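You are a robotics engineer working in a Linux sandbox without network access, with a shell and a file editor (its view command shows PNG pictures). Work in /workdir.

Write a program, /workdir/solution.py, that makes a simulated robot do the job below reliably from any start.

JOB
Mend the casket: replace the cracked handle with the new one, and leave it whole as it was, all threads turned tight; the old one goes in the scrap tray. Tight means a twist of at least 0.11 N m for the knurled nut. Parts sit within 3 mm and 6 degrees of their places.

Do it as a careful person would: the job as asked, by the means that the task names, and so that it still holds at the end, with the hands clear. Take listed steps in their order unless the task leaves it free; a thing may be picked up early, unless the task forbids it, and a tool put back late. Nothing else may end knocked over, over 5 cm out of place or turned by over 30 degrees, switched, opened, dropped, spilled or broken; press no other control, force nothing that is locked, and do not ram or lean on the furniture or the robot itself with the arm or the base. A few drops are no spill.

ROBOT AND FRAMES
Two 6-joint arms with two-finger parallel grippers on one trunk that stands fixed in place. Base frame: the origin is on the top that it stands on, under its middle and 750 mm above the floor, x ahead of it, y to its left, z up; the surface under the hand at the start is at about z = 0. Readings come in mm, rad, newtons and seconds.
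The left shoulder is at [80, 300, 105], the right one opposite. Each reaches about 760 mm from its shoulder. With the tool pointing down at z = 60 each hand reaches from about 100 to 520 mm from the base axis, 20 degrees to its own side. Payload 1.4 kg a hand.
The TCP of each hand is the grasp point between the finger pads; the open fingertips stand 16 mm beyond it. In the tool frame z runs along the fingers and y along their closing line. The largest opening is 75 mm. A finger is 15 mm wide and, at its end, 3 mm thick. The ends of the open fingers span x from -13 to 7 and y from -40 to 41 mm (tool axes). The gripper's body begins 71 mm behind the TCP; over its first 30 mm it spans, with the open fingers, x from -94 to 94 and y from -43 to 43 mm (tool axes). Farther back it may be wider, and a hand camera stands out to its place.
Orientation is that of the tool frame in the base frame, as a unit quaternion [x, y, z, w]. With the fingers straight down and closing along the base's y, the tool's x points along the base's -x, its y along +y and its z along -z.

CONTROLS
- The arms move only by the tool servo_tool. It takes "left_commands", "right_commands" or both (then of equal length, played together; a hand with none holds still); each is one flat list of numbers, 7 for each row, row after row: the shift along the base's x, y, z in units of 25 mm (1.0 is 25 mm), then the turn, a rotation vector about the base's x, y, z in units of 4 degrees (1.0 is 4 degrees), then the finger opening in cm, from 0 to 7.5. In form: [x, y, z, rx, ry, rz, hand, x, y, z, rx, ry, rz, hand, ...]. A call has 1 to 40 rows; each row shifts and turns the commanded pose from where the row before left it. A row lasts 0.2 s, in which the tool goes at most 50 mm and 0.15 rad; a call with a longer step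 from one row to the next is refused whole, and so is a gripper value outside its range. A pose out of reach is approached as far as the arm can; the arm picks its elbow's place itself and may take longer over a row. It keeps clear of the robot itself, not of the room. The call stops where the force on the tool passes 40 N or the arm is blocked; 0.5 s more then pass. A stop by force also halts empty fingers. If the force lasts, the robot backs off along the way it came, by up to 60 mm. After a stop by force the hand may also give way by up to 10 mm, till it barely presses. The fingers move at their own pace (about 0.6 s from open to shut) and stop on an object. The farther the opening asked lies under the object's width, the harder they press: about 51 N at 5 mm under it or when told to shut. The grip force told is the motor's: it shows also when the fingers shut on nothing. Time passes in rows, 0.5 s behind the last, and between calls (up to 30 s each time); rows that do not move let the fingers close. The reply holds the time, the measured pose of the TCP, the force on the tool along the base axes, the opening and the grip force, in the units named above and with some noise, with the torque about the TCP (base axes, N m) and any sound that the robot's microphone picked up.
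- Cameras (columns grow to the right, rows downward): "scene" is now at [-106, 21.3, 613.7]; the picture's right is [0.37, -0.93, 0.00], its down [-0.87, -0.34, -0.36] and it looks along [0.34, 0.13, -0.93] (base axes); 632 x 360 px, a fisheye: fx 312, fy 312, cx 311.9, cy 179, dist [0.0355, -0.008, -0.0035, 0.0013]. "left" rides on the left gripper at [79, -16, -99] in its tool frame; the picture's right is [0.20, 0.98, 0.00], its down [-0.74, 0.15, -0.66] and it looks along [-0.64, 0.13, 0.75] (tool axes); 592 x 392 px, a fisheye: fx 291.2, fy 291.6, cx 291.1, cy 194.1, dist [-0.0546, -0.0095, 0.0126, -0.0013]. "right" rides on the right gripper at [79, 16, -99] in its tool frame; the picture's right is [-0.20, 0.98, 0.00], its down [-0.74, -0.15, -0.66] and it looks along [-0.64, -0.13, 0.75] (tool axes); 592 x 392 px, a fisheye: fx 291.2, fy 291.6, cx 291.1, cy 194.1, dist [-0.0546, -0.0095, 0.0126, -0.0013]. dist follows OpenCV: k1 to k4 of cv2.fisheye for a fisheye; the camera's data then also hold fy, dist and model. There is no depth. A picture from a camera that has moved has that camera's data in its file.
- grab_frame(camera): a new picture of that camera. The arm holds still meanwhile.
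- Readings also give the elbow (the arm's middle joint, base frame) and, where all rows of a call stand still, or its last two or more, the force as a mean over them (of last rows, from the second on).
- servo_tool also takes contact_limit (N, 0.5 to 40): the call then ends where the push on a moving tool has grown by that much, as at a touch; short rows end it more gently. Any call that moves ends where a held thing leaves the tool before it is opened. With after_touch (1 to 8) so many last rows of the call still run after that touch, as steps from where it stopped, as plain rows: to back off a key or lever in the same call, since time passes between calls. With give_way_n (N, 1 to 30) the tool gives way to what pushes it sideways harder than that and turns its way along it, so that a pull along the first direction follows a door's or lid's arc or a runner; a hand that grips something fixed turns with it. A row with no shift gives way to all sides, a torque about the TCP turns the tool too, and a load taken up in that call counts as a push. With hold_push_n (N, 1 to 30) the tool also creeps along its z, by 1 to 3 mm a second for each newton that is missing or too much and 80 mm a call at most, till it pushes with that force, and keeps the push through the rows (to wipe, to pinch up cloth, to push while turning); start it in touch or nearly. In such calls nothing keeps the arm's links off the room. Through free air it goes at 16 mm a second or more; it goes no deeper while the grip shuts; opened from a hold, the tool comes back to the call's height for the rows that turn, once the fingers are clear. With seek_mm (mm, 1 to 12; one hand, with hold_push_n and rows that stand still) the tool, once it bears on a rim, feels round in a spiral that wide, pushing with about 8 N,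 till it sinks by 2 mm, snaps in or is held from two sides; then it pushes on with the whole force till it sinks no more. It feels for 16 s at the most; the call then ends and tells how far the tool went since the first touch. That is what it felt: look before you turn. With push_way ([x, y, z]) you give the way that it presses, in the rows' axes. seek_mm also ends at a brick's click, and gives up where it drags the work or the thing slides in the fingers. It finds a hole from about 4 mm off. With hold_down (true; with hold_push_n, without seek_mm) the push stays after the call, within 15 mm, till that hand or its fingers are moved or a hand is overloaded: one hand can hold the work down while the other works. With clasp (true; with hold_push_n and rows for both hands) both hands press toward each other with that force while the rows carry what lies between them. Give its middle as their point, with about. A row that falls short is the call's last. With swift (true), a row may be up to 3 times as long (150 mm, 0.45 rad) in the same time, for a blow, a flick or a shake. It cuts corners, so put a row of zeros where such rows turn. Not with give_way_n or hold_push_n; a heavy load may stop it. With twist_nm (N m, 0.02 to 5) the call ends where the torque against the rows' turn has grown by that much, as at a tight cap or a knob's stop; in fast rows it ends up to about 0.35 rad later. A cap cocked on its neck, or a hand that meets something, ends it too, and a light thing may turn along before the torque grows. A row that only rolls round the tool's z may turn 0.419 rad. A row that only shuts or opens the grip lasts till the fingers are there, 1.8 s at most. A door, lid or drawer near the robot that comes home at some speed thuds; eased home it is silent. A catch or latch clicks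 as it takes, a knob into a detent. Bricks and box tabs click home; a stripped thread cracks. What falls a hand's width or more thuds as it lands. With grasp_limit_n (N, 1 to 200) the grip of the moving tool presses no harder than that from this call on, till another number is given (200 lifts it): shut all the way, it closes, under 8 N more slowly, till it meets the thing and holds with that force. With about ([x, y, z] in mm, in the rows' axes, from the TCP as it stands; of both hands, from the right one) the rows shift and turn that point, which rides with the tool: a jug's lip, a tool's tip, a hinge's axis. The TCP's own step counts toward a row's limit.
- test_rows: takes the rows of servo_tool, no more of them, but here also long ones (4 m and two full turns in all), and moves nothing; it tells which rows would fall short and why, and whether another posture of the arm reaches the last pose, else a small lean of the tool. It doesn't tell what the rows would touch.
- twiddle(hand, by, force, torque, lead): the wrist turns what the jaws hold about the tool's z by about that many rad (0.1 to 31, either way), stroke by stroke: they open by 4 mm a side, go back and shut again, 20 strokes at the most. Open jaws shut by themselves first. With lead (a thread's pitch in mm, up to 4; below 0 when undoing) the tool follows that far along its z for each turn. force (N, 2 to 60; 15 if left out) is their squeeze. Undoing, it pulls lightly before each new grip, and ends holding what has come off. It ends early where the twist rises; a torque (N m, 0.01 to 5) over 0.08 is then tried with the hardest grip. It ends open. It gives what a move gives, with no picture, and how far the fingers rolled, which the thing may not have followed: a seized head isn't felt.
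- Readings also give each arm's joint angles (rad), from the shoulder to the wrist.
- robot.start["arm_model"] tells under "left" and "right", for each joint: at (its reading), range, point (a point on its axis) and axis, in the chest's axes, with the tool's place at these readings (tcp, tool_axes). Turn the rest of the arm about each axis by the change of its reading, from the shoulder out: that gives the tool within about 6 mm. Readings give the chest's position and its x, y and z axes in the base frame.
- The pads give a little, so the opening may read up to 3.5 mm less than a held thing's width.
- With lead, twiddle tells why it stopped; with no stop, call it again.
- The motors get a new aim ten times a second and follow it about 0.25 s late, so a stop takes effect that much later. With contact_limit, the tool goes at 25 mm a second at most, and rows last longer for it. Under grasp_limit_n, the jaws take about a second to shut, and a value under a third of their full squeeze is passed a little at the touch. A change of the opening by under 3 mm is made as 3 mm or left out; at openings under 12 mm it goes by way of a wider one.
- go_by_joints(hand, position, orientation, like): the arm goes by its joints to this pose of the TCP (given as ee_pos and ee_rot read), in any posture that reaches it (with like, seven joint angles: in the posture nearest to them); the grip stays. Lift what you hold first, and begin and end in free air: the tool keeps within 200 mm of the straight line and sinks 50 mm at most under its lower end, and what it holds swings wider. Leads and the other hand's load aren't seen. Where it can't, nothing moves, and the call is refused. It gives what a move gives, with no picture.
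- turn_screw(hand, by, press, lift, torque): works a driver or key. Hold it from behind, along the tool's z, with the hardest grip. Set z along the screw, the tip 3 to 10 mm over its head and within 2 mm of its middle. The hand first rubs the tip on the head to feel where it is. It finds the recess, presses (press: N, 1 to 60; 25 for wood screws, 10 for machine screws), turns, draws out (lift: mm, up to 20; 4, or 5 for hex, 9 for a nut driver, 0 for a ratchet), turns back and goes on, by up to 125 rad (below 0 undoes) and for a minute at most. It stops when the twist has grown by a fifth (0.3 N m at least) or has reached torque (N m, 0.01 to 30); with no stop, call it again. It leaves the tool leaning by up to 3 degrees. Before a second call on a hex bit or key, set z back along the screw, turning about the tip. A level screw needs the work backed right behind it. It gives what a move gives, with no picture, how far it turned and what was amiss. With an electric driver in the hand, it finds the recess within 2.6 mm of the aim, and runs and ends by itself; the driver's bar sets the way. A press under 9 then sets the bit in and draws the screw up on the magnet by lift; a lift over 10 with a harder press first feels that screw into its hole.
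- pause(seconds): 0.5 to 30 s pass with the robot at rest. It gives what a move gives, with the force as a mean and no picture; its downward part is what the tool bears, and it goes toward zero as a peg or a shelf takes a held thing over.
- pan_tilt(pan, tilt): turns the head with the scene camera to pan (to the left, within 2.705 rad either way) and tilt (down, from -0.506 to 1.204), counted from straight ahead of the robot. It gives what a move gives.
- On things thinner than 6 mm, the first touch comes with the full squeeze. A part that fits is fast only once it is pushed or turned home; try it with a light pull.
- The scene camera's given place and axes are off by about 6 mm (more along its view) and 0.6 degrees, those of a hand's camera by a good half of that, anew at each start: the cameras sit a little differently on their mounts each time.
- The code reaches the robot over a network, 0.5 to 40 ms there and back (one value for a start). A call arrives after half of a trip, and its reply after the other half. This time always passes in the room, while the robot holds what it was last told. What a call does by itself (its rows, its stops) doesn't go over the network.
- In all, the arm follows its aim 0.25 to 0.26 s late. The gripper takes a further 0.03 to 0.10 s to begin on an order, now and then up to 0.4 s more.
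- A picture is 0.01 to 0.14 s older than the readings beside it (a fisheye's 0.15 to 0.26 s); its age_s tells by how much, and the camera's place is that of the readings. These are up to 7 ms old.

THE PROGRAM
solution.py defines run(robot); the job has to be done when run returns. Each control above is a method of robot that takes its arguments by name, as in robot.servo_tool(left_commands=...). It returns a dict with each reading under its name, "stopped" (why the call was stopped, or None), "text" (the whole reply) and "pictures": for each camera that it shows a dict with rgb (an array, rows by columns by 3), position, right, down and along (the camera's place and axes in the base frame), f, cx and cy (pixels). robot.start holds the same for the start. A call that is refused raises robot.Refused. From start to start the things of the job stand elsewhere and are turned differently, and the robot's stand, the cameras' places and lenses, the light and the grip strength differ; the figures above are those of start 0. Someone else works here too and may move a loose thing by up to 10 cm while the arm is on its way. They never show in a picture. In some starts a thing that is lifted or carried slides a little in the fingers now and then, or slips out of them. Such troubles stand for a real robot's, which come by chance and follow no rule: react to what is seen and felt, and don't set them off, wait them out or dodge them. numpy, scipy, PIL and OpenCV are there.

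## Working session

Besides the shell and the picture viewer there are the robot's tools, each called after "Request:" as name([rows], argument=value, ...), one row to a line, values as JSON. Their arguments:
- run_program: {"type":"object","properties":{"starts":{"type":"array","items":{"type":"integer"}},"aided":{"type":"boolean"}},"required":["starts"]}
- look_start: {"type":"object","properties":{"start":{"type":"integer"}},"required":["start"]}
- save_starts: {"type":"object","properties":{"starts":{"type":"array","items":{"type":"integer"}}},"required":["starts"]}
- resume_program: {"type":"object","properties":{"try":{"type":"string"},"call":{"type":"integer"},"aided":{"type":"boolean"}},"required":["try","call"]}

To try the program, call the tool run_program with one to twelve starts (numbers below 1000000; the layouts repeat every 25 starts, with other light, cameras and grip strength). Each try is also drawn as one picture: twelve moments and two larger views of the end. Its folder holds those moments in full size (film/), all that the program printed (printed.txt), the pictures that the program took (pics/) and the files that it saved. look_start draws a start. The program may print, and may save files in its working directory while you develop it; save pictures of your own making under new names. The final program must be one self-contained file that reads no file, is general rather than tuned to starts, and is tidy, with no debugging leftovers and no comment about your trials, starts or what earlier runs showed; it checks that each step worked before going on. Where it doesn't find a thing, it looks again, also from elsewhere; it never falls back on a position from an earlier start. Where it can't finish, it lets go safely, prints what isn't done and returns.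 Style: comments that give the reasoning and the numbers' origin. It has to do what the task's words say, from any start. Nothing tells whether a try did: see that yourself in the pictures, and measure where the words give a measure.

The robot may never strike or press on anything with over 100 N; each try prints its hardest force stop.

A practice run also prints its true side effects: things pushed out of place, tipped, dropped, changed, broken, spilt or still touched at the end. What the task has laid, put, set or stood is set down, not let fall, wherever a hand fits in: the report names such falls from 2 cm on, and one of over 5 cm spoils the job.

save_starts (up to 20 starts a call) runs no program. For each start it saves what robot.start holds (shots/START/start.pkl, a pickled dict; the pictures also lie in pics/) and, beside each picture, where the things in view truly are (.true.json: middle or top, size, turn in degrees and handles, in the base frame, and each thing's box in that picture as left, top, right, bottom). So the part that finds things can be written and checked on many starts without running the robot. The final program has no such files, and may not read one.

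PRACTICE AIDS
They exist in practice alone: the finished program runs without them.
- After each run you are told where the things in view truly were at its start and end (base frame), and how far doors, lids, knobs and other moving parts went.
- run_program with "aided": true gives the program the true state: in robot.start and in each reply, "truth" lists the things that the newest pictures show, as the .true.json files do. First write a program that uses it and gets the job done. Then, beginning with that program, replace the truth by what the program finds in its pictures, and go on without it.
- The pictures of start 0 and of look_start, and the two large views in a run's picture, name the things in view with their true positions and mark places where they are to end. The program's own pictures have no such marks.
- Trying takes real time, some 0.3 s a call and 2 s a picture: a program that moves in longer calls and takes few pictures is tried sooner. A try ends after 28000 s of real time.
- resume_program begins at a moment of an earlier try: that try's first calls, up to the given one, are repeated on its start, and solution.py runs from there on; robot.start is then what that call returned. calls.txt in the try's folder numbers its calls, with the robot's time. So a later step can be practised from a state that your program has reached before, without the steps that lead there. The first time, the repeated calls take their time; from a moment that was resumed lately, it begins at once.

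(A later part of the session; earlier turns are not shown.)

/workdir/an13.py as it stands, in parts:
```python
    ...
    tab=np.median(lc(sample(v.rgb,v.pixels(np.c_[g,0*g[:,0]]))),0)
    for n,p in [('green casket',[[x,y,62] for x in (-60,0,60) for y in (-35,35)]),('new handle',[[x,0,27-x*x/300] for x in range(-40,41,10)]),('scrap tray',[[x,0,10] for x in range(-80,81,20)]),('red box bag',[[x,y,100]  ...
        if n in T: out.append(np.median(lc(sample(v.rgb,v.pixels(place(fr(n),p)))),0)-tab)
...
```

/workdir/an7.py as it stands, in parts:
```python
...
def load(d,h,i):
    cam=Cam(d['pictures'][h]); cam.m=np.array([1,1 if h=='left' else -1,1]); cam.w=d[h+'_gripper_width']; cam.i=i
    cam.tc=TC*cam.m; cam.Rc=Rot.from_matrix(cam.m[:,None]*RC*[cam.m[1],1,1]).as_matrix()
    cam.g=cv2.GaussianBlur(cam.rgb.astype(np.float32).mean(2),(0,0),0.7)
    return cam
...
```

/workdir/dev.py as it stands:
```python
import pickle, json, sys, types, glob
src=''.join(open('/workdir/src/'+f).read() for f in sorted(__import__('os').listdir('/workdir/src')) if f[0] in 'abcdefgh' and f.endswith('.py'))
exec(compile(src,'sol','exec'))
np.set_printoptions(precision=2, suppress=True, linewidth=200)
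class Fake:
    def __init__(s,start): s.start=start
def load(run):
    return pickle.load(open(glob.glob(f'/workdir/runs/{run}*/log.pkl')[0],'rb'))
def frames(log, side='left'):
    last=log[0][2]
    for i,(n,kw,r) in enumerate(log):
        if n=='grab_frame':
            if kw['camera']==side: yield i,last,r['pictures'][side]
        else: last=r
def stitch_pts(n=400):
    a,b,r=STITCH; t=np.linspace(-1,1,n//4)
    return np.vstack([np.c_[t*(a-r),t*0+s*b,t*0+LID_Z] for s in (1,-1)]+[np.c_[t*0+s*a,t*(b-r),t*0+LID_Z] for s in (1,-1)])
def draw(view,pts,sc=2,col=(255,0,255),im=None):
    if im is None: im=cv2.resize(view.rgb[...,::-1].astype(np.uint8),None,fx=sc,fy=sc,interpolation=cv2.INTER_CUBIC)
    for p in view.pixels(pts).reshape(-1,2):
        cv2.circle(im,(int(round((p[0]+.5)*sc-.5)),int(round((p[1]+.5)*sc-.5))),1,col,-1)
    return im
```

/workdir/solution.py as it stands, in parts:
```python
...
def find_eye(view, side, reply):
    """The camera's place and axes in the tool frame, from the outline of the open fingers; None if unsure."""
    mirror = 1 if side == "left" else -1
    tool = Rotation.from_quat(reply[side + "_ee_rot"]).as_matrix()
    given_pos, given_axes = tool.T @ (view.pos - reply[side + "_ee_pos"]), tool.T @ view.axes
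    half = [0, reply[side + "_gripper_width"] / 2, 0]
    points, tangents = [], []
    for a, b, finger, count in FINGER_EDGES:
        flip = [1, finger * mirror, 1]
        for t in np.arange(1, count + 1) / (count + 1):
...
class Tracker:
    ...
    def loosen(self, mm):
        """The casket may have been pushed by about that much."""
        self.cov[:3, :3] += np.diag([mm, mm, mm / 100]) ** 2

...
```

View /workdir/pics/a.png

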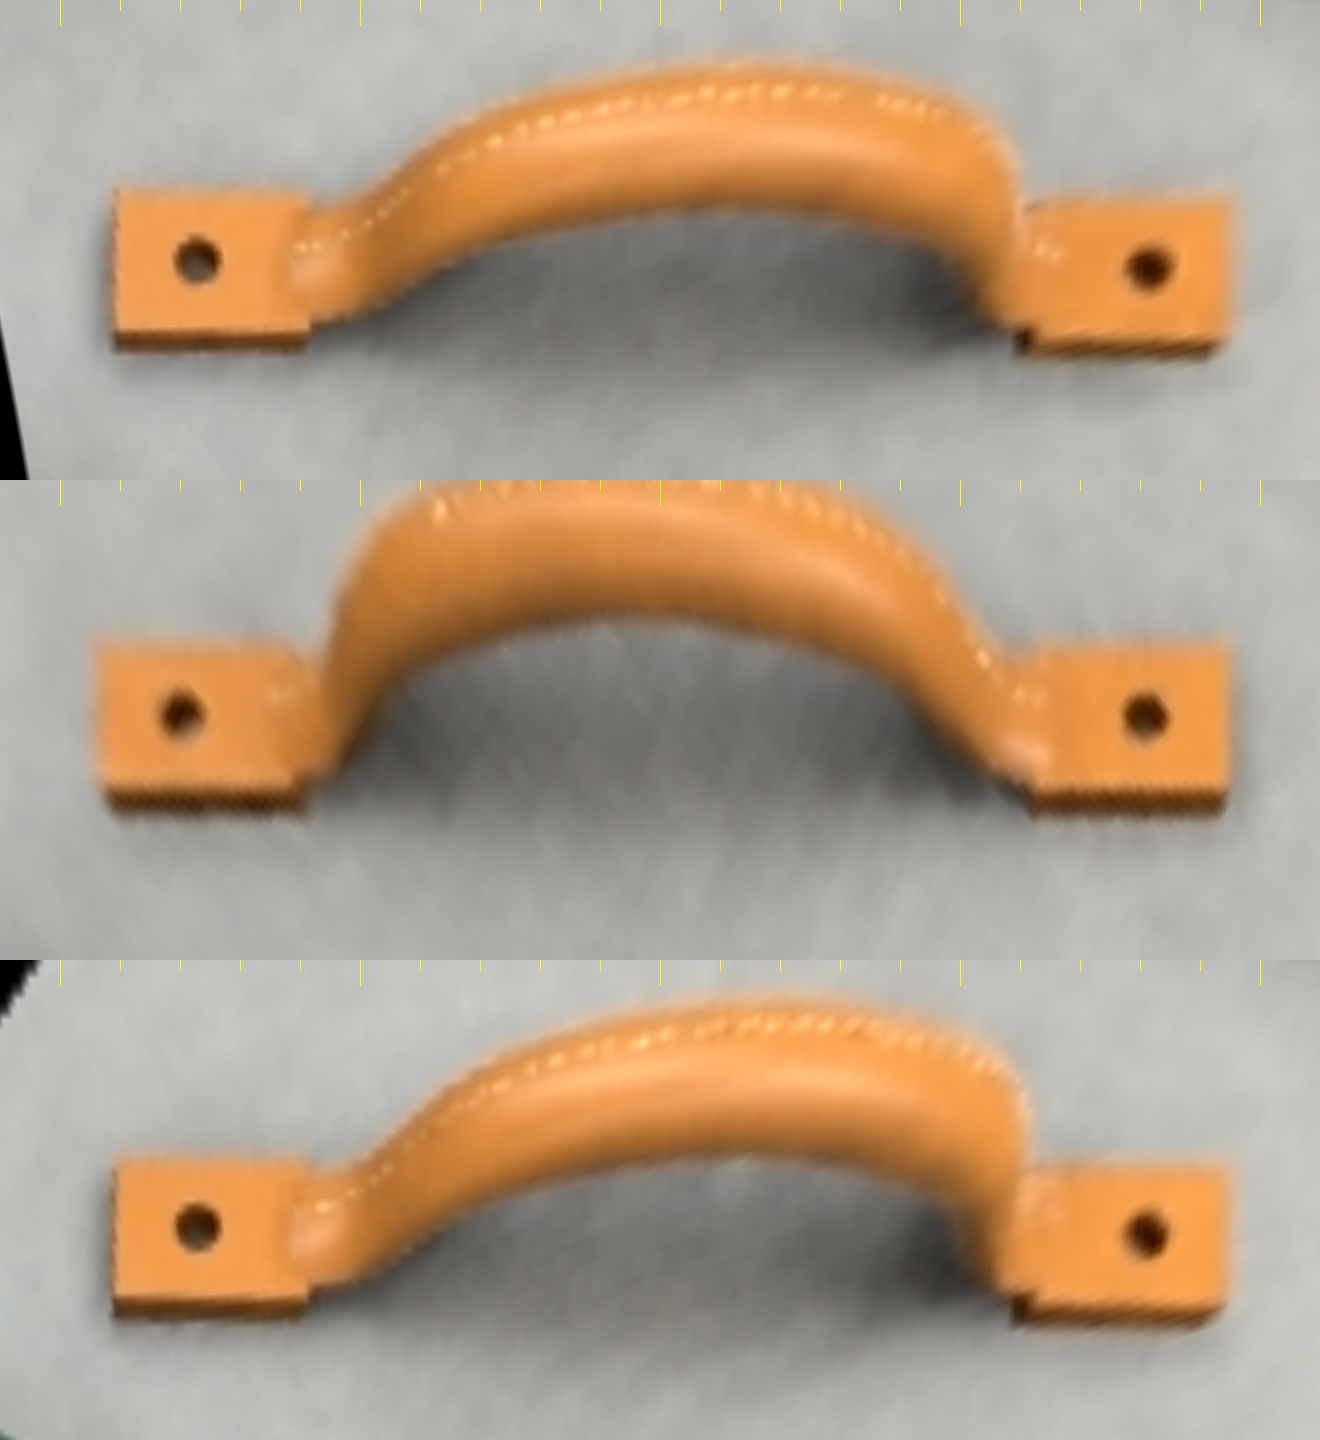

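```bash
cd /workdir && cat > src/a_base.py <<'E'
import cv2
import numpy as np
from scipy.spatial.transform import Rotation

LID = 62.0                    # height of the lid's top
STITCH = (104.0, 52.0, 7.0)   # half sides and corner radius of the seam round the lid
STUD_X, STUD_TOP = 80.0, 84.0
TAB = 5.0                     # thickness of a handle's ends
PINCH = 11.0                  # things are held this far beyond the TCP, 5 mm short of the fingertips
UP = np.array([0.0, 0.0, 1.0])


class Trouble(Exception):
    """A step did not work and could not be put right."""


# ---------------------------------------------------------------- geometry

def spin(axis, angle):
    """Rotation matrix about a unit axis."""
    x, y, z = axis
    cross = np.array([[0, -z, y], [z, 0, -x], [-y, x, 0]])
    return np.eye(3) + np.sin(angle) * cross + (1 - np.cos(angle)) * cross @ cross


def rotvec(matrix):
    return Rotation.from_matrix(matrix).as_rotvec()


def turned(vector):
    return Rotation.from_rotvec(vector).as_matrix()


def wrap(angle):
    return (angle + np.pi) % (2 * np.pi) - np.pi


def tool_axes(yaw, lean=0.0, tilt=0.0):
    """Fingers down and the camera facing along yaw; the tips lean that way and tilt to the left of it."""
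    return spin(UP, yaw) @ spin((0, 1, 0), -lean) @ spin((1, 0, 0), tilt) @ np.diag([-1.0, 1.0, -1.0])


def place(frame, points):
    """Points of a thing that lies at frame = (x, y, yaw), in the base frame."""
    return np.asarray(points, float) @ spin(UP, frame[2]).T + [frame[0], frame[1], 0]


def local(frame, points):
    """The inverse of place."""
    return (np.asarray(points, float) - [frame[0], frame[1], 0]) @ spin(UP, frame[2])


def box_distance(xy, a, b, r=0.0):
    """Signed distance from the rounded rectangle with half sides a and b."""
    d = np.abs(xy[..., :2]) - [a - r, b - r]
    return np.linalg.norm(np.maximum(d, 0), axis=-1) + np.minimum(d.max(-1), 0) - r


def circle(radius, z, count, x=0.0):
    """Points and tangents of a level circle, anticlockwise."""
    angle = (np.arange(count) + 0.5) * 2 * np.pi / count
    c, s = np.cos(angle), np.sin(angle)
    return np.c_[x + radius * c, radius * s, 0 * c + z], np.c_[-s, c, 0 * c]


def polyline(corners, z, step):
    """Points and tangents along level straight edges, keeping half a step off the corners."""
    points, tangents = [], []
    corners = np.c_[corners, np.full(len(corners), z)]
    for a, b in zip(corners, corners[1:]):
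        count = max(round(np.linalg.norm(b - a) / step), 1)
        points += [a + (b - a) * (k + 0.5) / count for k in range(count)]
        tangents += [(b - a) / np.linalg.norm(b - a)] * count
    return np.array(points), np.array(tangents)


def rectangle(a, b, z, step):
    return polyline([(a, -b), (a, b), (-a, b), (-a, -b), (a, -b)], z, step)


def join(*outlines):
    return tuple(np.vstack(each) for each in zip(*outlines))


# ---------------------------------------------------------------- pictures

class View:
    """One fisheye picture, with the pose that its camera is believed to have."""

    def __init__(self, picture):
        self.rgb = picture["rgb"].astype(np.float32)
        self.focal = np.array([picture["f"], picture["fy"]])
        self.centre = np.array([picture["cx"], picture["cy"]])
        self.dist = np.array(picture["dist"])
        self.pos = np.array(picture["position"], float)
        axes = np.array([picture["right"], picture["down"], picture["along"]]).T
        self.axes = Rotation.from_matrix(axes).as_matrix()
        # Hue as log(red / green) and log(green / blue): free of shade, and of the colour cast once the
        # grey bench is taken as neutral.
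        logs = np.log(cv2.GaussianBlur(self.rgb, (0, 0), 0.7) + 6)
        hue = logs[..., :2] - logs[..., 1:]
        grey = (np.abs(hue).max(2) < 0.17) & (self.rgb[..., 1] > 70)
        self.red, self.yellow = np.moveaxis(hue - (np.median(hue[grey], 0) if grey.any() else 0), 2, 0)
        self.light = logs[..., 1] - (np.median(logs[..., 1][grey]) if grey.any() else 4.8)

    def share(self, colour):
        """How surely each pixel has the colour, 0 to 1. Ramps end short of the things' own hues."""
        def ramp(value, low, high):
            return np.clip((value - low) / (high - low), 0, 1).astype(np.float32)

        red, yellow = self.red, self.yellow
        if colour == "green":     # the casket: -0.15 to -0.29, 0.13
            return ramp(yellow - red, 0.1, 0.22) * ramp(red, -0.02, -0.08)
        if colour == "tan":       # the new handle: 0.40, 0.55
            return ramp(np.minimum(red / 0.4, yellow / 0.55), 0.15, 0.85)
        if colour == "red":       # the tray: 0.8, 0.1
            return ramp(red - yellow, 0.1, 0.6)
        if colour == "brass":     # the nuts: 0.2, over 0.6
            return ramp(yellow - np.abs(red), 0.2, 0.45) * ramp(red, -0.08, 0.02)
        # the cracked handle: 0.19, 0.18 and half as bright as the bench
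        return ramp(np.minimum(red, yellow), 0.04, 0.12) * ramp(red, 0.5, 0.35) * ramp(self.light, -0.15, -0.4)

    def stretch(self, angle):
        return np.polyval([*self.dist[::-1], 1.0], angle * angle)

    def pixels(self, points):
        p = (np.asarray(points, float) - self.pos) @ self.axes
        radius = np.hypot(p[..., 0], p[..., 1]) + 1e-9
        angle = np.minimum(np.arctan2(radius, p[..., 2]), 1.4)   # the lens formula folds over farther out
        return p[..., :2] * (angle * self.stretch(angle) / radius)[..., None] * self.focal + self.centre

    def rays(self, pixels):
        """Unit rays in the camera's own axes."""
        m = (np.asarray(pixels, float) - self.centre) / self.focal
        radius = np.hypot(m[..., 0], m[..., 1]) + 1e-9
        angle = radius
        for _ in range(8):
            angle = radius / self.stretch(angle)
        return np.concatenate([m * (np.sin(angle) / radius)[..., None], np.cos(angle)[..., None]], -1)

    def hit(self, rays, z):
        """Where the rays meet the level plane at height z (far away if they don't)."""
        d = rays @ self.axes.T
        return self.pos + d * ((z - self.pos[2]) / np.minimum(d[..., 2], -1e-3))[..., None]


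def sample(image, pixels):
    """Interpolated values of an image at an array of pixels; zero outside it."""
    shape = pixels.shape[:-1]
    flat = pixels.reshape(-1, 2).astype(np.float32)
    grid = np.resize(flat, (len(flat) // 256 + 1, 256, 2))
    values = cv2.remap(image, grid[..., 0], grid[..., 1], cv2.INTER_LINEAR)
    return values.reshape(-1, *image.shape[2:])[:len(flat)].reshape(shape + image.shape[2:])


def peak(profiles, offsets):
    """Offset and height of each row's highest value, refined by a parabola."""
    rows = np.arange(len(profiles))
    i = np.clip(profiles.argmax(1), 1, len(offsets) - 2)
    a, b, c = (profiles[rows, i + k] for k in (-1, 0, 1))
    shift = np.clip(0.5 * (a - c) / np.minimum(a - 2 * b + c, -1e-6), -1, 1)
    return offsets[i] + shift * (offsets[1] - offsets[0]), b


def robust_fit(residuals, mean, cov, start, scale, rounds=3):
    """Gauss-Newton with Cauchy weights and a Gaussian prior; gives the estimate and its covariance."""
    info = np.linalg.inv(cov)
    steps = 1e-3 * np.sqrt(np.diag(cov))
    x = np.array(start, float)
    for _ in range(rounds):
        r = residuals(x)
        jac = np.array([(residuals(x + h * e) - r) / h for h, e in zip(steps, np.eye(len(x)))]).T
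        weight = 1 / (scale ** 2 + r ** 2)
        total = jac.T @ (weight[:, None] * jac) + info
        x -= np.linalg.solve(total, jac.T @ (weight * r) + info @ (x - mean))
    return x, np.linalg.inv(total)


def search(view, image, inside, outside, centre, span, yaws, cell=3.0):
    """Tries a shape at every place within span of centre: the image is to be 1 at the inside points
    and 0 at the outside ones. Gives the best frame (x, y, yaw) and its score, 1 at most."""
    points = np.vstack([inside, outside])
    weights = np.r_[np.full(len(inside), 1 / len(inside)), np.full(len(outside), -1 / max(len(outside), 1))]
    rim = int(np.linalg.norm(points[:, :2], axis=1).max() / cell) + 1
    nx, ny = (2 * (np.ones(2) * span // cell) + 1).astype(int)
    grid = np.mgrid[-rim:nx + rim, -rim:ny + rim].transpose(1, 2, 0) - [nx // 2, ny // 2]
    grid = grid * cell + centre[:2]
    maps = {z: sample(image, view.pixels(np.dstack([grid, np.full(grid.shape[:2], z)]))) for z in set(points[:, 2])}
    best = (None, -1.0)
    for yaw in yaws:
        score = np.zeros((nx, ny), np.float32)
        cells = np.round(place((0, 0, yaw), points)[:, :2] / cell).astype(int) + rim
        for (i, j), z, weight in zip(cells, points[:, 2], weights):
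            score += np.float32(weight) * maps[z][i:i + nx, j:j + ny]
        i, j = np.unravel_index(score.argmax(), score.shape)
        if score[i, j] > best[1]:
            best = (np.r_[grid[i + rim, j + rim], yaw], float(score[i, j]))
    return best


def fit_outline(view, image, outline, start, spread, reaches, floor):
    """Moves outline(x) -> (points, tangents) onto the image's edges; x is expected within spread of start.

    A plain image is to fall outward across the outline; in a colour image any edge counts. Gives x and,
    for each point, whether an edge steeper than floor lies on it.
    """
    x = np.array(start, float)
    for reach in reaches:
        points, tangents = outline(x)
        edge = view.pixels(points)
        along = view.pixels(points + 0.01 * tangents) - edge
        normal = along[:, ::-1] * [-1, 1] / (np.linalg.norm(along, axis=1)[:, None] + 1e-12)
        offsets = np.arange(-reach, reach + 0.1, 0.5)
        slopes = np.gradient(sample(image, edge[:, None] + offsets[:, None] * normal[:, None]), 0.5, axis=1)
        shift, slope = peak(-slopes if image.ndim == 2 else np.linalg.norm(slopes, axis=2), offsets)
        within = (edge > reach + 1).all(1) & (edge < np.array(image.shape[1::-1]) - reach - 2).all(1)
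        good = within & (slope > floor) & (np.abs(shift) < reach - 0.25)
        seen = edge + shift[:, None] * normal

        def residuals(x):
            return ((seen - view.pixels(outline(x)[0])) * normal).sum(1) * good

        x, _ = robust_fit(residuals, np.array(start, float), np.diag(spread) ** 2, x, reach / 8)
    return x, good & (np.abs(residuals(x)) < 0.8)


E
cat > src/b_arm.py <<'E'
# ---------------------------------------------------------------- the arms

class Arm:
    """One arm, steered joint by joint through the poses that servo_tool takes.

    A joint rests anywhere within a friction band round its aim, so the aim is put ahead of the wanted
    angle by that band. The true angles are the read ones plus offsets that the pictures tell.
    A pose is (x, y, z, yaw, lean, tilt): the pinch point, and the angles of tool_axes.
    """

    BAND = np.array([9, 14, 16, 7, 9, 13]) * 1e-3   # rad: how far each joint lags behind a slow aim
    JOINTS = [0, 1, 3, 4, 5, 6]                     # the third of the seven listed joints is a dummy

    def __init__(self, robot, side):
        self.robot, self.side = robot, side
        start = robot.start
        model = start["arm_model"][side]
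        chest, axes = np.array(start["chest position"]), np.array(start["chest axes"]).T
        self.zero = np.array(model["at"])[self.JOINTS]
        self.low, self.high = np.array(model["range"])[self.JOINTS].T
        self.points = np.array(model["point"])[self.JOINTS] @ axes.T + chest
        self.hinges = np.array(model["axis"])[self.JOINTS] @ axes.T
        self.hinges /= np.linalg.norm(self.hinges, axis=1)[:, None]
        self.zero_pos = axes @ model["tcp"] + chest
        self.zero_axes = Rotation.from_matrix(axes @ np.array(model["tool_axes"]).T).as_matrix()
        self.offsets = np.zeros(6)
        self.eye = None
        self.read(start)
        self.aim = self.q.copy()
        self.opening = self.width

    def forward(self, q, ahead=0.0):
        """The point that far ahead of the TCP, the tool's axes and the Jacobian at these joint angles."""
        turn, shift = np.eye(3), np.zeros(3)
        hinges, points = [], []
        for hinge, point, angle in zip(self.hinges, self.points, q - self.zero):
            hinges.append(turn @ hinge)
            points.append(turn @ point + shift)
            step = spin(hinge, angle)
            shift = shift + turn @ (point - step @ point)
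            turn = turn @ step
        axes = turn @ self.zero_axes
        pos = turn @ self.zero_pos + shift + ahead * axes[:, 2]
        hinges = np.array(hinges)
        return pos, axes, np.vstack([np.cross(hinges, pos - points).T, hinges.T])

    def bearing(self, point):
        """The direction in which a point lies from the arm's foot."""
        return np.arctan2(point[1] - self.points[0, 1], point[0] - self.points[0, 0])

    def angles(self, pose, near=None):
        """The joint readings at which the tool truly has this pose, or None."""
        if near is None:
            bearing = self.bearing(pose)
            near = np.r_[-bearing, self.zero[1:5], pose[3] - bearing]
        q, axes = near + self.offsets, tool_axes(*pose[3:])
        scale = np.array([1, 1, 1, 200, 200, 200])   # a turn counts like a shift at 200 mm
        for _ in range(20):
            p, a, jac = self.forward(q, PINCH)
            error = np.r_[pose[:3] - p, rotvec(axes @ a.T)] * scale
            if np.linalg.norm(error) < 0.02:
                return q - self.offsets
            jac = jac * scale[:, None]
            step = np.linalg.solve(jac.T @ jac + 4 * np.eye(6), jac.T @ error)
            q += step * min(1, 0.5 / np.abs(step).max())
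        return None

    def room(self, pose):
        """How far the nearest joint is from its end in this pose (rad); below zero if out of reach."""
        q = self.angles(np.array(pose, float))
        return -1.0 if q is None else min((q - self.low).min(), (self.high - q).min())

    def read(self, reply):
        """Takes in a reply. The angles come rounded to 0.1 degrees, so the finer TCP reading refines them."""
        self.reply = reply
        q = np.array(reply[self.side + "_joint angles"])[self.JOINTS]
        pos, axes, jac = self.forward(q)
        turn = Rotation.from_quat(reply[self.side + "_ee_rot"]).as_matrix() @ axes.T
        weight = np.r_[[1 / 0.1] * 3, [1 / 6e-4] * 9]
        error = np.r_[reply[self.side + "_ee_pos"] - pos, rotvec(turn), np.zeros(6)]
        system = np.vstack([jac, np.eye(6)])
        self.q = q + np.linalg.lstsq(system * weight[:, None], error * weight, rcond=None)[0]
        self.width = reply[self.side + "_gripper_width"]
        self.force = np.array(reply[self.side + "_ft_force"])
        self.moment = np.array(reply[self.side + "_moment"])

    def frame(self):
        """Where the pinch point truly is and how the tool is turned, as far as is known."""
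        return self.forward(self.q + self.offsets, PINCH)[:2]

    def pose(self):
        point, axes = self.frame()
        yaw, pitch, tilt = Rotation.from_matrix(axes @ np.diag([-1.0, 1.0, -1.0])).as_euler("ZYX")
        return np.r_[point, self.bearing(point) + wrap(yaw - self.bearing(point)), -pitch, tilt]

    def rows(self, aims, openings):
        pos, axes, _ = self.forward(self.aim)
        rows = []
        for aim, opening in zip(aims, openings):
            p, a, _ = self.forward(aim)
            rows += [*(p - pos) / 25, *np.degrees(rotvec(a @ axes.T)) / 4, opening / 10]
            pos, axes = p, a
        return {self.side + "_commands": [float(v) for v in rows]}

    def send(self, aims, openings=None, **options):
        """Plays joint aims as rows. Gives the reason if the robot stopped short, else None."""
        openings = np.broadcast_to(self.opening if openings is None else openings, len(aims))
        for k in range(0, len(aims), 40):
            reply = self.robot.servo_tool(**self.rows(aims[k:k + 40], openings[k:k + 40]), **options)
            self.read(reply)
            self.aim, self.opening = np.array(aims[:k + 40][-1]), openings[:k + 40][-1]
            if reply["stopped"] or "out of reach" in reply["text"]:
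                print(reply["text"])
                self.aim = self.q.copy()
                return reply["stopped"] or "out of reach"
        return None

    def path(self, start, end, step, turn):
        """Joint angles along the straight way between two poses, eased in and out."""
        size = max(np.linalg.norm(end[:3] - start[:3]) / step, np.linalg.norm(end[3:] - start[3:]) / turn)
        count = int(np.ceil(size + min(size, 1)))
        speed = np.minimum(np.minimum(np.arange(1, count + 1), np.arange(count, 0, -1)), 2.0)
        path, q = [], None
        for t in np.cumsum(speed) / speed.sum():
            q = self.angles(start + t * (end - start), q)
            if q is None:
                raise Trouble(f"the {self.side} arm has no way to {np.round(end[:3])}")
            path.append(np.clip(q, self.low + 0.03, self.high - 0.03))
        return path

    def lead(self, path):
        """The aims that drag the joints along a path of angles."""
        aims, at, lead = [], self.q.copy(), np.clip(self.aim - self.q, -self.BAND, self.BAND)
        for q in path:
            moves = np.abs(q - at) > 1.2e-3
            lead = np.where(moves, np.sign(q - at) * self.BAND, lead)
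            at = np.where(moves, q, at)
            aims.append(at + lead)
        # The wrist follows 0.1 s (half a row) later than the big joints, so it is sent that much earlier,
        # but not in the row before it starts: there the fingers may still have to open or shut.
        aims, steps = np.array(aims), np.diff([self.q, *path, path[-1]], axis=0)
        aims[:, 3:] += 0.48 * steps[1:, 3:] * steps[:-1].any(1)[:, None]
        return aims

    def move(self, *poses, opening=None, step=36.0, turn=0.11, **options):
        """Goes through the poses on straight ways."""
        path, start = [], self.pose()
        for pose in np.array(poses, float):
            path += self.path(start, pose, step, turn)
            start = pose
        stop = self.send(self.lead(path), opening, **options)
        if stop:
            raise Trouble(f"the {self.side} arm was stopped: {stop}")

    def grip(self, opening, **options):
        """Opens or shuts the fingers where they are; gives the width that they come to."""
        self.send([self.aim], opening, **options)
        return self.width

    def wait(self, seconds=0.5):
        self.read(self.robot.pause(seconds=seconds))

    def settle(self, pose, within=0.5, height=0.8, tries=5):
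        """Nudges the joints until the pinch point is there; the wrist takes up what the stiffer joints leave."""
        for attempt in range(tries + 1):
            p, a, jac = self.forward(self.q + self.offsets, PINCH)
            error, turn = pose[:3] - p, rotvec(tool_axes(*pose[3:]) @ a.T)
            coarse = abs(error[2]) > height or np.linalg.norm(turn) > 0.014 or np.linalg.norm(error) > 2.5
            if attempt == tries or not coarse and np.linalg.norm(error[:2]) < within:
                return error
            step = np.linalg.solve(jac, np.r_[error, turn])
            if not coarse:
                step[:] = 0
                step[3:5] = np.linalg.solve(jac[:2, 3:5], error[:2])
                step[5] = turn[2] - jac[5, 3:5] @ step[3:5] if abs(turn[2]) > 0.004 else 0
                step[3:5] = np.linalg.solve(jac[:2, 3:5], error[:2] - jac[:2, 5] * step[5])
            step /= max(1, np.abs(step).max() / 0.05)
            lead = self.aim - self.q
            moves = np.abs(step) > (1.5e-3 if coarse else 0.8e-3)
            ahead = np.sign(step) * np.clip(np.sign(step) * lead, 0.8 * self.BAND, 2.2 * self.BAND)
            self.send([self.q + np.where(moves, step + ahead, np.clip(lead, -0.8 * self.BAND, 0.8 * self.BAND))] * 2)

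    def look(self):
        """A picture from the hand's camera, placed by the joint angles. The wrist needs a moment to come to rest."""
        self.wait()
        view = View(self.robot.grab_frame(camera=self.side)["pictures"][self.side])
        self.mount(view, self.offsets)
        return view

    def mount(self, view, offsets):
        pos, axes, _ = self.forward(self.q + offsets)
        view.pos, view.axes = pos + axes @ self.eye[0], axes @ self.eye[1]


E
cat > src/c_vis.py <<'E'
# ---------------------------------------------------------------- the hand's camera and the fingers

# Corners of a finger's outline in the tool frame (x, distance out from the pad, z), triangulated from
# pictures at several openings, and the edges between them: (from, to, which finger, samples).
FINGER = np.array([[-52.99, 2.45, -38.0], [-6.61, -0.41, 13.59], [5.53, 0.49, 16.41], [6.16, 3.01, 13.5],
                   [6.36, 7.5, -12.37], [6.35, 22.92, -49.31], [6.6, 25.97, -61.4], [-45.0, 24.33, -62.7],
                   [4.26, 25.04, -68.0]])
FINGER_EDGES = [(0, 1, -1, 20), (1, 2, -1, 2), (2, 3, -1, 1), (3, 4, -1, 8), (4, 5, -1, 14), (5, 6, -1, 2),
                (6, 7, -1, 8), (8, 5, 1, 6), (5, 4, 1, 12), (4, 3, 1, 8), (3, 2, 1, 1), (2, 1, 1, 3), (1, 0, 1, 14)]


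def find_eye(view, side, reply):
    """The camera's place and axes in the tool frame, from the outline of the open fingers; None if unsure."""
    mirror = 1 if side == "left" else -1
    tool = Rotation.from_quat(reply[side + "_ee_rot"]).as_matrix()
    view.pos, view.axes = tool.T @ (view.pos - reply[side + "_ee_pos"]), tool.T @ view.axes
    half = [0, reply[side + "_gripper_width"] / 2, 0]
    points, tangents = [], []
    for a, b, finger, count in FINGER_EDGES:
        flip = [1, finger * mirror, 1]
        for t in np.arange(1, count + 1) / (count + 1):
            points.append((FINGER[a] + t * (FINGER[b] - FINGER[a]) + half) * flip)
            tangents.append((FINGER[b] - FINGER[a]) * flip * mirror)
    points, tangents = np.array(points), np.array(tangents)
    dark = -cv2.GaussianBlur(view.rgb.mean(2), (0, 0), 0.7)

    def outline(x):
        """The fingers as the camera would see them if it were shifted by x[:3] and turned by x[3:]."""
        return (points - x[:3] - view.pos) @ turned(x[3:]) + view.pos, tangents

    # The mount is off by up to about 10 mm: first try a grid of shifts for dark fingers on a lighter ground.
    along = view.pixels(points + 0.01 * tangents) - view.pixels(points)
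    normal = along[:, ::-1] * [-1, 1] / np.linalg.norm(along, axis=1)[:, None]
    shifts = np.mgrid[-12:13:1.5, -8:9:1.0, -12:13:1.5].reshape(3, -1).T
    edge = view.pixels(points - shifts[:, None])
    contrast = np.clip(sample(dark, edge - 2 * normal) - sample(dark, edge + 2 * normal), -15, 15).sum(1)
    x, on = fit_outline(view, dark, outline, np.r_[shifts[contrast.argmax()], 0, 0, 0],
                        [3.5, 2.5, 3.5, 0.004, 0.004, 0.004], (5, 3, 2.5), 6)
    return (view.pos + x[:3], turned(x[3:]) @ view.axes) if on.mean() > 0.55 else None


# ---------------------------------------------------------------- the lid's stitches

def stitches(view):
    """Pixels on thin cream lines, their normals, and whether there is green to both sides."""
    smooth = cv2.GaussianBlur(np.log(view.rgb @ np.float32([0.7, 0.3, 0]) + 20), (0, 0), 1.0)
    gy, gx = np.gradient(smooth)
    xx, yy = cv2.Sobel(smooth, -1, 2, 0, ksize=1), cv2.Sobel(smooth, -1, 0, 2, ksize=1)
    xy = np.gradient(gx, axis=0)
    curve = (xx + yy) / 2 - np.hypot((xx - yy) / 2, xy)
    angle = 0.5 * np.arctan2(2 * xy, xx - yy) + np.pi / 2
    normal = np.dstack([np.cos(angle), np.sin(angle)])
    shift = normal * (-(gx * normal[..., 0] + gy * normal[..., 1]) / np.minimum(curve, -1e-6))[..., None]
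    crest = (curve < -0.025) & (np.abs(shift).max(2) < 0.55)
    pixels, normal = np.argwhere(crest)[:, ::-1] + shift[crest], normal[crest]
    colours = cv2.GaussianBlur(view.rgb, (0, 0), 0.7)
    sides = pixels + np.array([-3.2, 3.2])[:, None, None] * normal
    # Thread adds much red, less green and little blue; the gleam on the lid's edge adds all three alike.
    r, g, b = (sample(colours, pixels) - sample(colours, sides).mean(0)).T
    cream = (r > 8) & (g > 0.35 * r) & (b < 0.78 * r)
    green = sample(view.share("green"), sides).min(0) > 0.3
    return pixels[cream], normal[cream], green[cream]


class Tracker:
    """Kalman filter for the casket's frame (x, y, yaw) and both arms' joint offsets, fed by the lid's seam."""

    def __init__(self, arms):
        self.arms = arms
        self.state = np.zeros(15)
        self.cov = np.diag([1, 1, 1] + [0.025] * 12) ** 2   # the hands are off by "2 to 6 degrees" in all
        self.last = {arm: arm.q for arm in arms}

    @property
    def casket(self):
        return self.state[:3]

    def guess(self, casket, mm):
        """Forgets where the casket was."""
        self.state[:3] = casket
        self.cov[:3], self.cov[:, :3] = 0, 0
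        self.loosen(mm)

    def loosen(self, mm):
        """The casket may have been pushed by about that much."""
        self.cov[:3, :3] += np.diag([mm, mm, mm / 150]) ** 2

    def update(self, arm, view):
        """Takes in a picture; False if it doesn't show the lid about where it should be."""
        first = 3 + 6 * self.arms.index(arm)
        part = np.r_[:3, first:first + 6]
        # Sag changes the offsets a little with posture for good, and play by some 2.5 mrad for the moment.
        cov = self.cov.copy()
        cov[first:first + 6, first:first + 6] += np.eye(6) * (3e-4 + 0.002 * np.linalg.norm(arm.q - self.last[arm])) ** 2
        mean, prior = self.state[part], cov[np.ix_(part, part)] + np.diag([0] * 3 + [0.0025] * 6) ** 2
        pixels, normal, green = stitches(view)
        rays = view.rays(pixels[:, None] + [[0, 0], [1, 0], [0, 1]])

        def on_lid(x, rays):
            arm.mount(view, x[3:])
            return local(x, view.hit(rays, LID))

        # A coarse search first, so that the fit starts on the right lines.
        x = mean.copy()
        arm.mount(view, x[3:])
        image = np.zeros(view.light.shape, np.float32)
        image[tuple(np.clip(pixels[green].round().astype(int), 0, np.array(image.shape[::-1]) - 1).T[::-1])] = 1
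        image = cv2.GaussianBlur(cv2.dilate(image, np.ones((7, 7))), (0, 0), 2)
        x[:3], _ = search(view, image, rectangle(*STITCH[:2], LID, 6)[0], np.zeros((0, 3)), x, 44,
                          x[2] + np.arange(-0.15, 0.16, 0.03), 2.0)
        shift = x[:3] - mean[:3]
        if shift @ np.linalg.solve(prior[:3, :3] + np.diag([2, 2, 0.02]) ** 2, shift) < 12:
            x = mean.copy() if np.trace(prior[:2, :2]) < 8 else x
        for gate, scale in ((14, 4), (8, 2), (4, 1), (2, 0.5), (1.2, 0.5)):
            d = box_distance(on_lid(x, rays), *STITCH)
            slope = d[:, 1:] - d[:, :1]
            size = np.linalg.norm(slope, axis=1) + 1e-9   # mm for each pixel
            keep = (np.abs(d[:, 0]) < gate * size) & (np.abs((slope * normal).sum(1)) > 0.8 * size) & (size < 3)
            keep &= green | (gate < 5)
            x, post = robust_fit(lambda x: box_distance(on_lid(x, rays[keep, 0]), *STITCH) / size[keep], mean, prior, x, scale)
        points = on_lid(x, rays[:, 0])
        ends = keep & (np.abs(points[:, 0]) > 101) & (np.abs(points[:, 1]) < 46)
        strays = green & ~keep & (box_distance(points, *STITCH) < -4)
        self.quality = (keep.sum(), ends.sum(), strays.sum(), (x - mean) @ np.linalg.solve(prior, x - mean))
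        if keep.sum() < 120:
            arm.mount(view, arm.offsets)
            return False
        gain = cov[:, part] @ np.linalg.inv(prior)
        self.state = self.state + gain @ (x - mean)
        self.cov = cov + gain @ (post - prior) @ gain.T
        self.last[arm] = arm.q
        arm.offsets = x[3:]
        arm.mount(view, arm.offsets)
        return True


# ---------------------------------------------------------------- the handles, the tray and the casket from afar

# Middle line of a handle's bow: distance from its middle, height, half width, half thickness.
BOW = np.array([[0, 28, 9, 7], [15, 27, 9, 7], [30, 23.5, 9, 6.5], [40, 19, 9, 6], [48, 13, 9, 5], [61, 3, 9, 2.5]])
TRAY = (112.5, 40.0, 26.0)    # half length, half width and height


def bow(x):
    return [np.interp(np.abs(x), BOW[:, 0], column) for column in BOW[:, 1:].T]


def spot(view, thing, centre, span, level=0.0):
    """Looks for a thing within span of centre; gives its frame, good to some 10 mm, or None."""
    if thing == "casket":
        colour, need = "green", 0.6
        inside = np.vstack([rectangle(104, 52, LID, 20)[0], rectangle(70, 30, LID, 25)[0]])
        outside = np.vstack([rectangle(122, 70, z, 25)[0] for z in (0, LID)])
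    elif thing == "tray":
        colour, need = "red", 0.5
        inside = np.vstack([rectangle(106, 34, TRAY[2], 15)[0], rectangle(80, 10, TRAY[2], 25)[0]])
        outside = np.vstack([rectangle(120, 48, z, 20)[0] for z in (0, TRAY[2])])
    else:
        colour, need = ("tan" if thing == "new handle" else "brown"), 0.45
        x = np.arange(-90.0, 91, 7.5)
        line = np.c_[x, 0 * x, np.round(bow(x)[0] / 6) * 6 + level]
        inside = np.vstack([line + [0, y, 0] for y in (-4, 4)])
        outside = np.vstack([line + [0, y, 0] for y in (-21, 21)] + [[[x, y, level] for x in (-104, 104) for y in (-6, 0, 6)]])
    frame, score = search(view, view.share(colour), inside, outside, np.array(centre, float), span, np.radians(np.arange(0, 180, 4)))
    spot.score = score
    return frame if score > need else None


def handle_outline(view, origin, axes):
    """What the camera sees of a handle's edges: the ends' top faces, the holes and the bow's flanks."""
    end = polyline([(63, -12), (94, -12), (94, 12), (63, 12)], TAB, 2.5)
    hole, round_it = circle(3.9, TAB, 16, STUD_X)
    points, tangents = join(end, (hole, -round_it))
    points, tangents = join((points, tangents), (points * [-1, -1, 1], tangents * [-1, -1, 1]))
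    x = np.arange(-36.0, 37, 4)
    z, width, depth = bow(x)
    middle = np.c_[x, 0 * x, z]
    along = np.gradient(middle, axis=0)
    across = np.cross(along, middle - (view.pos - origin) @ axes)
    oval = np.c_[depth, width, depth]
    flank = across * oval ** 2 / np.linalg.norm(across * oval, axis=1)[:, None]
    points, tangents = join((points, tangents), (middle + flank, -along), (middle - flank, along))
    return points @ axes.T + origin, tangents @ axes.T


E
cat > an15.py <<'E'
from dev import *
import time
def things(s,cam): return json.load(open(f'shots/{s}/pics/000_{cam}.true.json'))['things']
for s in range(25):
    st=pickle.load(open(f'shots/{s}/start.pkl','rb')); v=View(st['pictures']['scene'])
    T={t['name']:t for t in things(s,'scene') if 'centre' in t}
    out=[]; t0=time.time()
    for n,m in [('green casket','casket'),('new handle','new handle'),('scrap tray','tray'),('cracked handle','old handle')]:
        f=spot(v,m,(270,110),(190,340),62 if m=='old handle' else 0)
        if f is None or n not in T: out.append(f'{m} {f} {spot.score:.2f}'); continue
        yaw=np.radians(T[n]['yaw']+(90 if m=='tray' else 0))
        out.append(f"{m} {(f[:2]-T[n]['centre'][:2]).round()} {np.degrees(wrap(2*(f[2]-yaw))/2):.0f} {spot.score:.2f}")
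    e=[find_eye(View(st['pictures'][k]),k,st) for k in ('left','right')]
    print(s,*out,'%.1f'%(time.time()-t0),[None if a is None else a[0].round(1) for a in e],sep=' | ')
E
python3 an15.py
```

```text
0 | casket [6. 6.] 0 0.69 | new handle [ 9. 16.] 0 0.98 | tray [49. 13.] 4 0.52 | old handle [ 5. 12.] 0 0.82 | 0.9 | [array([  79.7,  -18.5, -101.3]), array([ 78.9,  18.4, -98.6])]
1 | casket [-10.   7.] 2 0.78 | new handle [1. 6.] 1 0.90 | tray [-11.   0.] 0 0.68 | old handle [ -44. -170.] 78 0.64 | 0.7 | [array([ 76.2, -13.5, -97. ]), array([ 79.1,  21. , -98.2])]
2 | casket [-12.  10.] 2 0.75 | new handle [-7. 12.] 2 0.92 | tray [-11.   3.] 0 0.68 | old handle [-14.  18.] 2 0.67 | 0.9 | [array([  79. ,  -14.5, -105.1]), array([ 75. ,  17.7, -94.2])]
3 | casket None 0.54 | new handle [-21.   2.] 0 0.92 | tray [-20.  -1.] 0 0.79 | old handle [-19.   1.] -1 0.65 | 1.0 | [array([  73.6,  -19.4, -100.3]), array([ 71.9,  15.2, -93.9])]
4 | casket [11. 14.] 1 0.78 | new handle [10. 16.] -1 0.86 | tray [13.  6.] 0 0.67 | old handle [ 7. 23.] 5 0.57 | 0.9 | [array([ 77.3, -15.6, -95.2]), array([ 76.9,  15.7, -98.7])]
5 | casket [ 4. 10.] 1 0.72 | new handle [9. 9.] 0 0.96 | tray [4. 9.] 0 0.68 | old handle [6. 7.] -3 0.78 | 0.7 | [array([ 75.2, -16. , -94.9]), array([ 77.8,  20.3, -99.4])]
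6 | casket [-1.  9.] -1 0.73 | new handle [ 3. 10.] 2 0.93 | tray [1. 6.] 0 0.68 | old handle [4. 5.] -1 0.63 | 0.9 | [array([  81.7,  -14.4, -100.2]), array([  80.2,   20.1, -100.4])]
7 | casket [1. 6.] 0 0.77 | new handle [ -1. -16.] -4 0.80 | tray None 0.24 | old handle [   0. -303.] 80 0.70 | 0.8 | [array([  82.9,  -12.7, -100.8]), array([ 74. ,  16.7, -91.7])]
8 | casket [ 4. -9.] -1 0.73 | new handle [ 0. -8.] -2 0.88 | tray [  4. -12.] 0 0.70 | old handle [ 6. -3.] -1 0.78 | 0.8 | [array([ 81.4, -17. , -99.4]), array([ 81.9,  19.3, -98. ])]
9 | casket [-3.  0.] -1 0.75 | new handle [-1. -1.] -1 0.87 | tray [-5. -6.] 4 0.67 | old handle [-2. -3.] -1 0.60 | 0.7 | [array([  83.6,  -13.3, -103. ]), array([ 77.1,  17.6, -98.3])]
10 | casket [-17.   9.] 2 0.70 | new handle [-19.   6.] 1 0.91 | tray [ 4. -2.] 4 0.50 | old handle [ 68. -15.] 6 0.80 | 0.7 | [array([  79.6,  -13.8, -103.4]), array([  80.6,   15.9, -104.4])]
11 | casket [ 3. -6.] 0 0.73 | new handle [  7. -10.] 1 0.88 | tray [  7. -12.] 0 0.68 | old handle [ 8. -3.] 4 0.58 | 0.8 | [array([  77.1,  -18.2, -101.6]), array([  85.5,   20.7, -104.1])]
12 | casket [ 3. -3.] 1 0.74 | new handle [ 3. -1.] 1 0.94 | tray [ 4. -6.] 0 0.68 | old handle [ 4. -6.] -3 0.69 | 0.7 | [array([  84.5,  -15.9, -105.6]), array([  81.8,   18.8, -103.4])]
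13 | casket [-6. -4.] -1 0.63 | new handle [-7. -1.] 2 0.87 | tray [ -5. -12.] 0 0.68 | old handle [-5. -4.] -1 0.74 | 1.1 | [array([ 80.2, -16.1, -98.9]), array([  80.2,   19.3, -100.9])]
14 | casket [  9. -15.] -2 0.71 | new handle [ 12. -23.] -1 0.94 | tray [  7. -18.] 0 0.69 | old handle [  8. -20.] -2 0.68 | 1.0 | [array([ 78.6, -17. , -98.3]), array([ 82.4,  15.7, -98.6])]
15 | casket [6. 6.] 1 0.69 | new handle [9. 8.] 1 0.87 | tray [4. 3.] 0 0.68 | old handle [5. 3.] -3 0.62 | 0.8 | [array([  75.5,  -16.4, -100.3]), array([ 81.8,  12.9, -99.2])]
16 | casket [ 8. -5.] 2 0.72 | new handle [ 8. -5.] 1 0.92 | tray [ 1. -7.] -1 0.74 | old handle [ -32. -464.] -78 0.71 | 0.8 | [array([  83.2,  -20.4, -102.2]), array([ 72.7,  16.7, -97.1])]
17 | casket [-10.   2.] 1 0.70 | new handle [-12.   1.] -1 0.93 | tray [-11.  -6.] 0 0.68 | old handle [-8. -7.] -3 0.78 | 1.0 | [array([  81.4,  -15.6, -101.7]), array([  80.2,   15.9, -101.5])]
18 | casket [-1. -4.] -1 0.71 | new handle [1. 0.] 2 0.93 | tray [  1. -12.] 0 0.68 | old handle [-5. -9.] -1 0.72 | 0.7 | [array([  79.7,  -15.9, -100.3]), array([  77.7,   18.7, -100.7])]
19 | casket [-8. -7.] 2 0.68 | new handle [-4. -4.] 0 0.92 | tray [ -5. -12.] 4 0.66 | old handle [-1. -4.] -2 0.73 | 0.8 | [array([  81.4,  -15.2, -101.8]), array([ 82.6,  13.5, -98. ])]
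20 | casket [0. 7.] 0 0.75 | new handle [ 5. 13.] 1 0.97 | tray [-2.  5.] 0 0.77 | old handle [ 2. 13.] 0 0.78 | 0.8 | [array([ 76.7, -17.8, -89.8]), array([  84.4,   15.2, -100.8])]
21 | casket [-5. -4.] 2 0.74 | new handle [-1.  1.] 2 0.92 | tray [-5. -7.] 0 0.78 | old handle [-4. -7.] -2 0.67 | 1.1 | [array([  79.5,  -15.7, -103.2]), array([ 74. ,  17.3, -95.4])]
22 | casket [-20.   3.] 1 0.74 | new handle [-15.   8.] -2 0.90 | tray [-23.  -6.] 4 0.65 | old handle [-21.  -3.] -3 0.66 | 1.6 | [array([ 74.6, -17.3, -98.3]), array([ 75. ,  17.2, -93.6])]
23 | casket [-11.  -8.] 1 0.75 | new handle [-9.  1.] -2 0.89 | tray [147.   107.     1.54] 0.80 | old handle [-13.  -7.] -3 0.69 | 0.7 | [array([ 81.1, -15.4, -98.5]), array([ 82.1,  19.4, -98.5])]
24 | casket [-2. -1.] 0 0.67 | new handle [4. 1.] 4 0.92 | tray [-8. -6.] 0 0.70 | old handle [-6.  1.] 4 0.81 | 0.7 | [array([  80.5,  -14.2, -103.8]), array([  84. ,   13.4, -106.7])]
```

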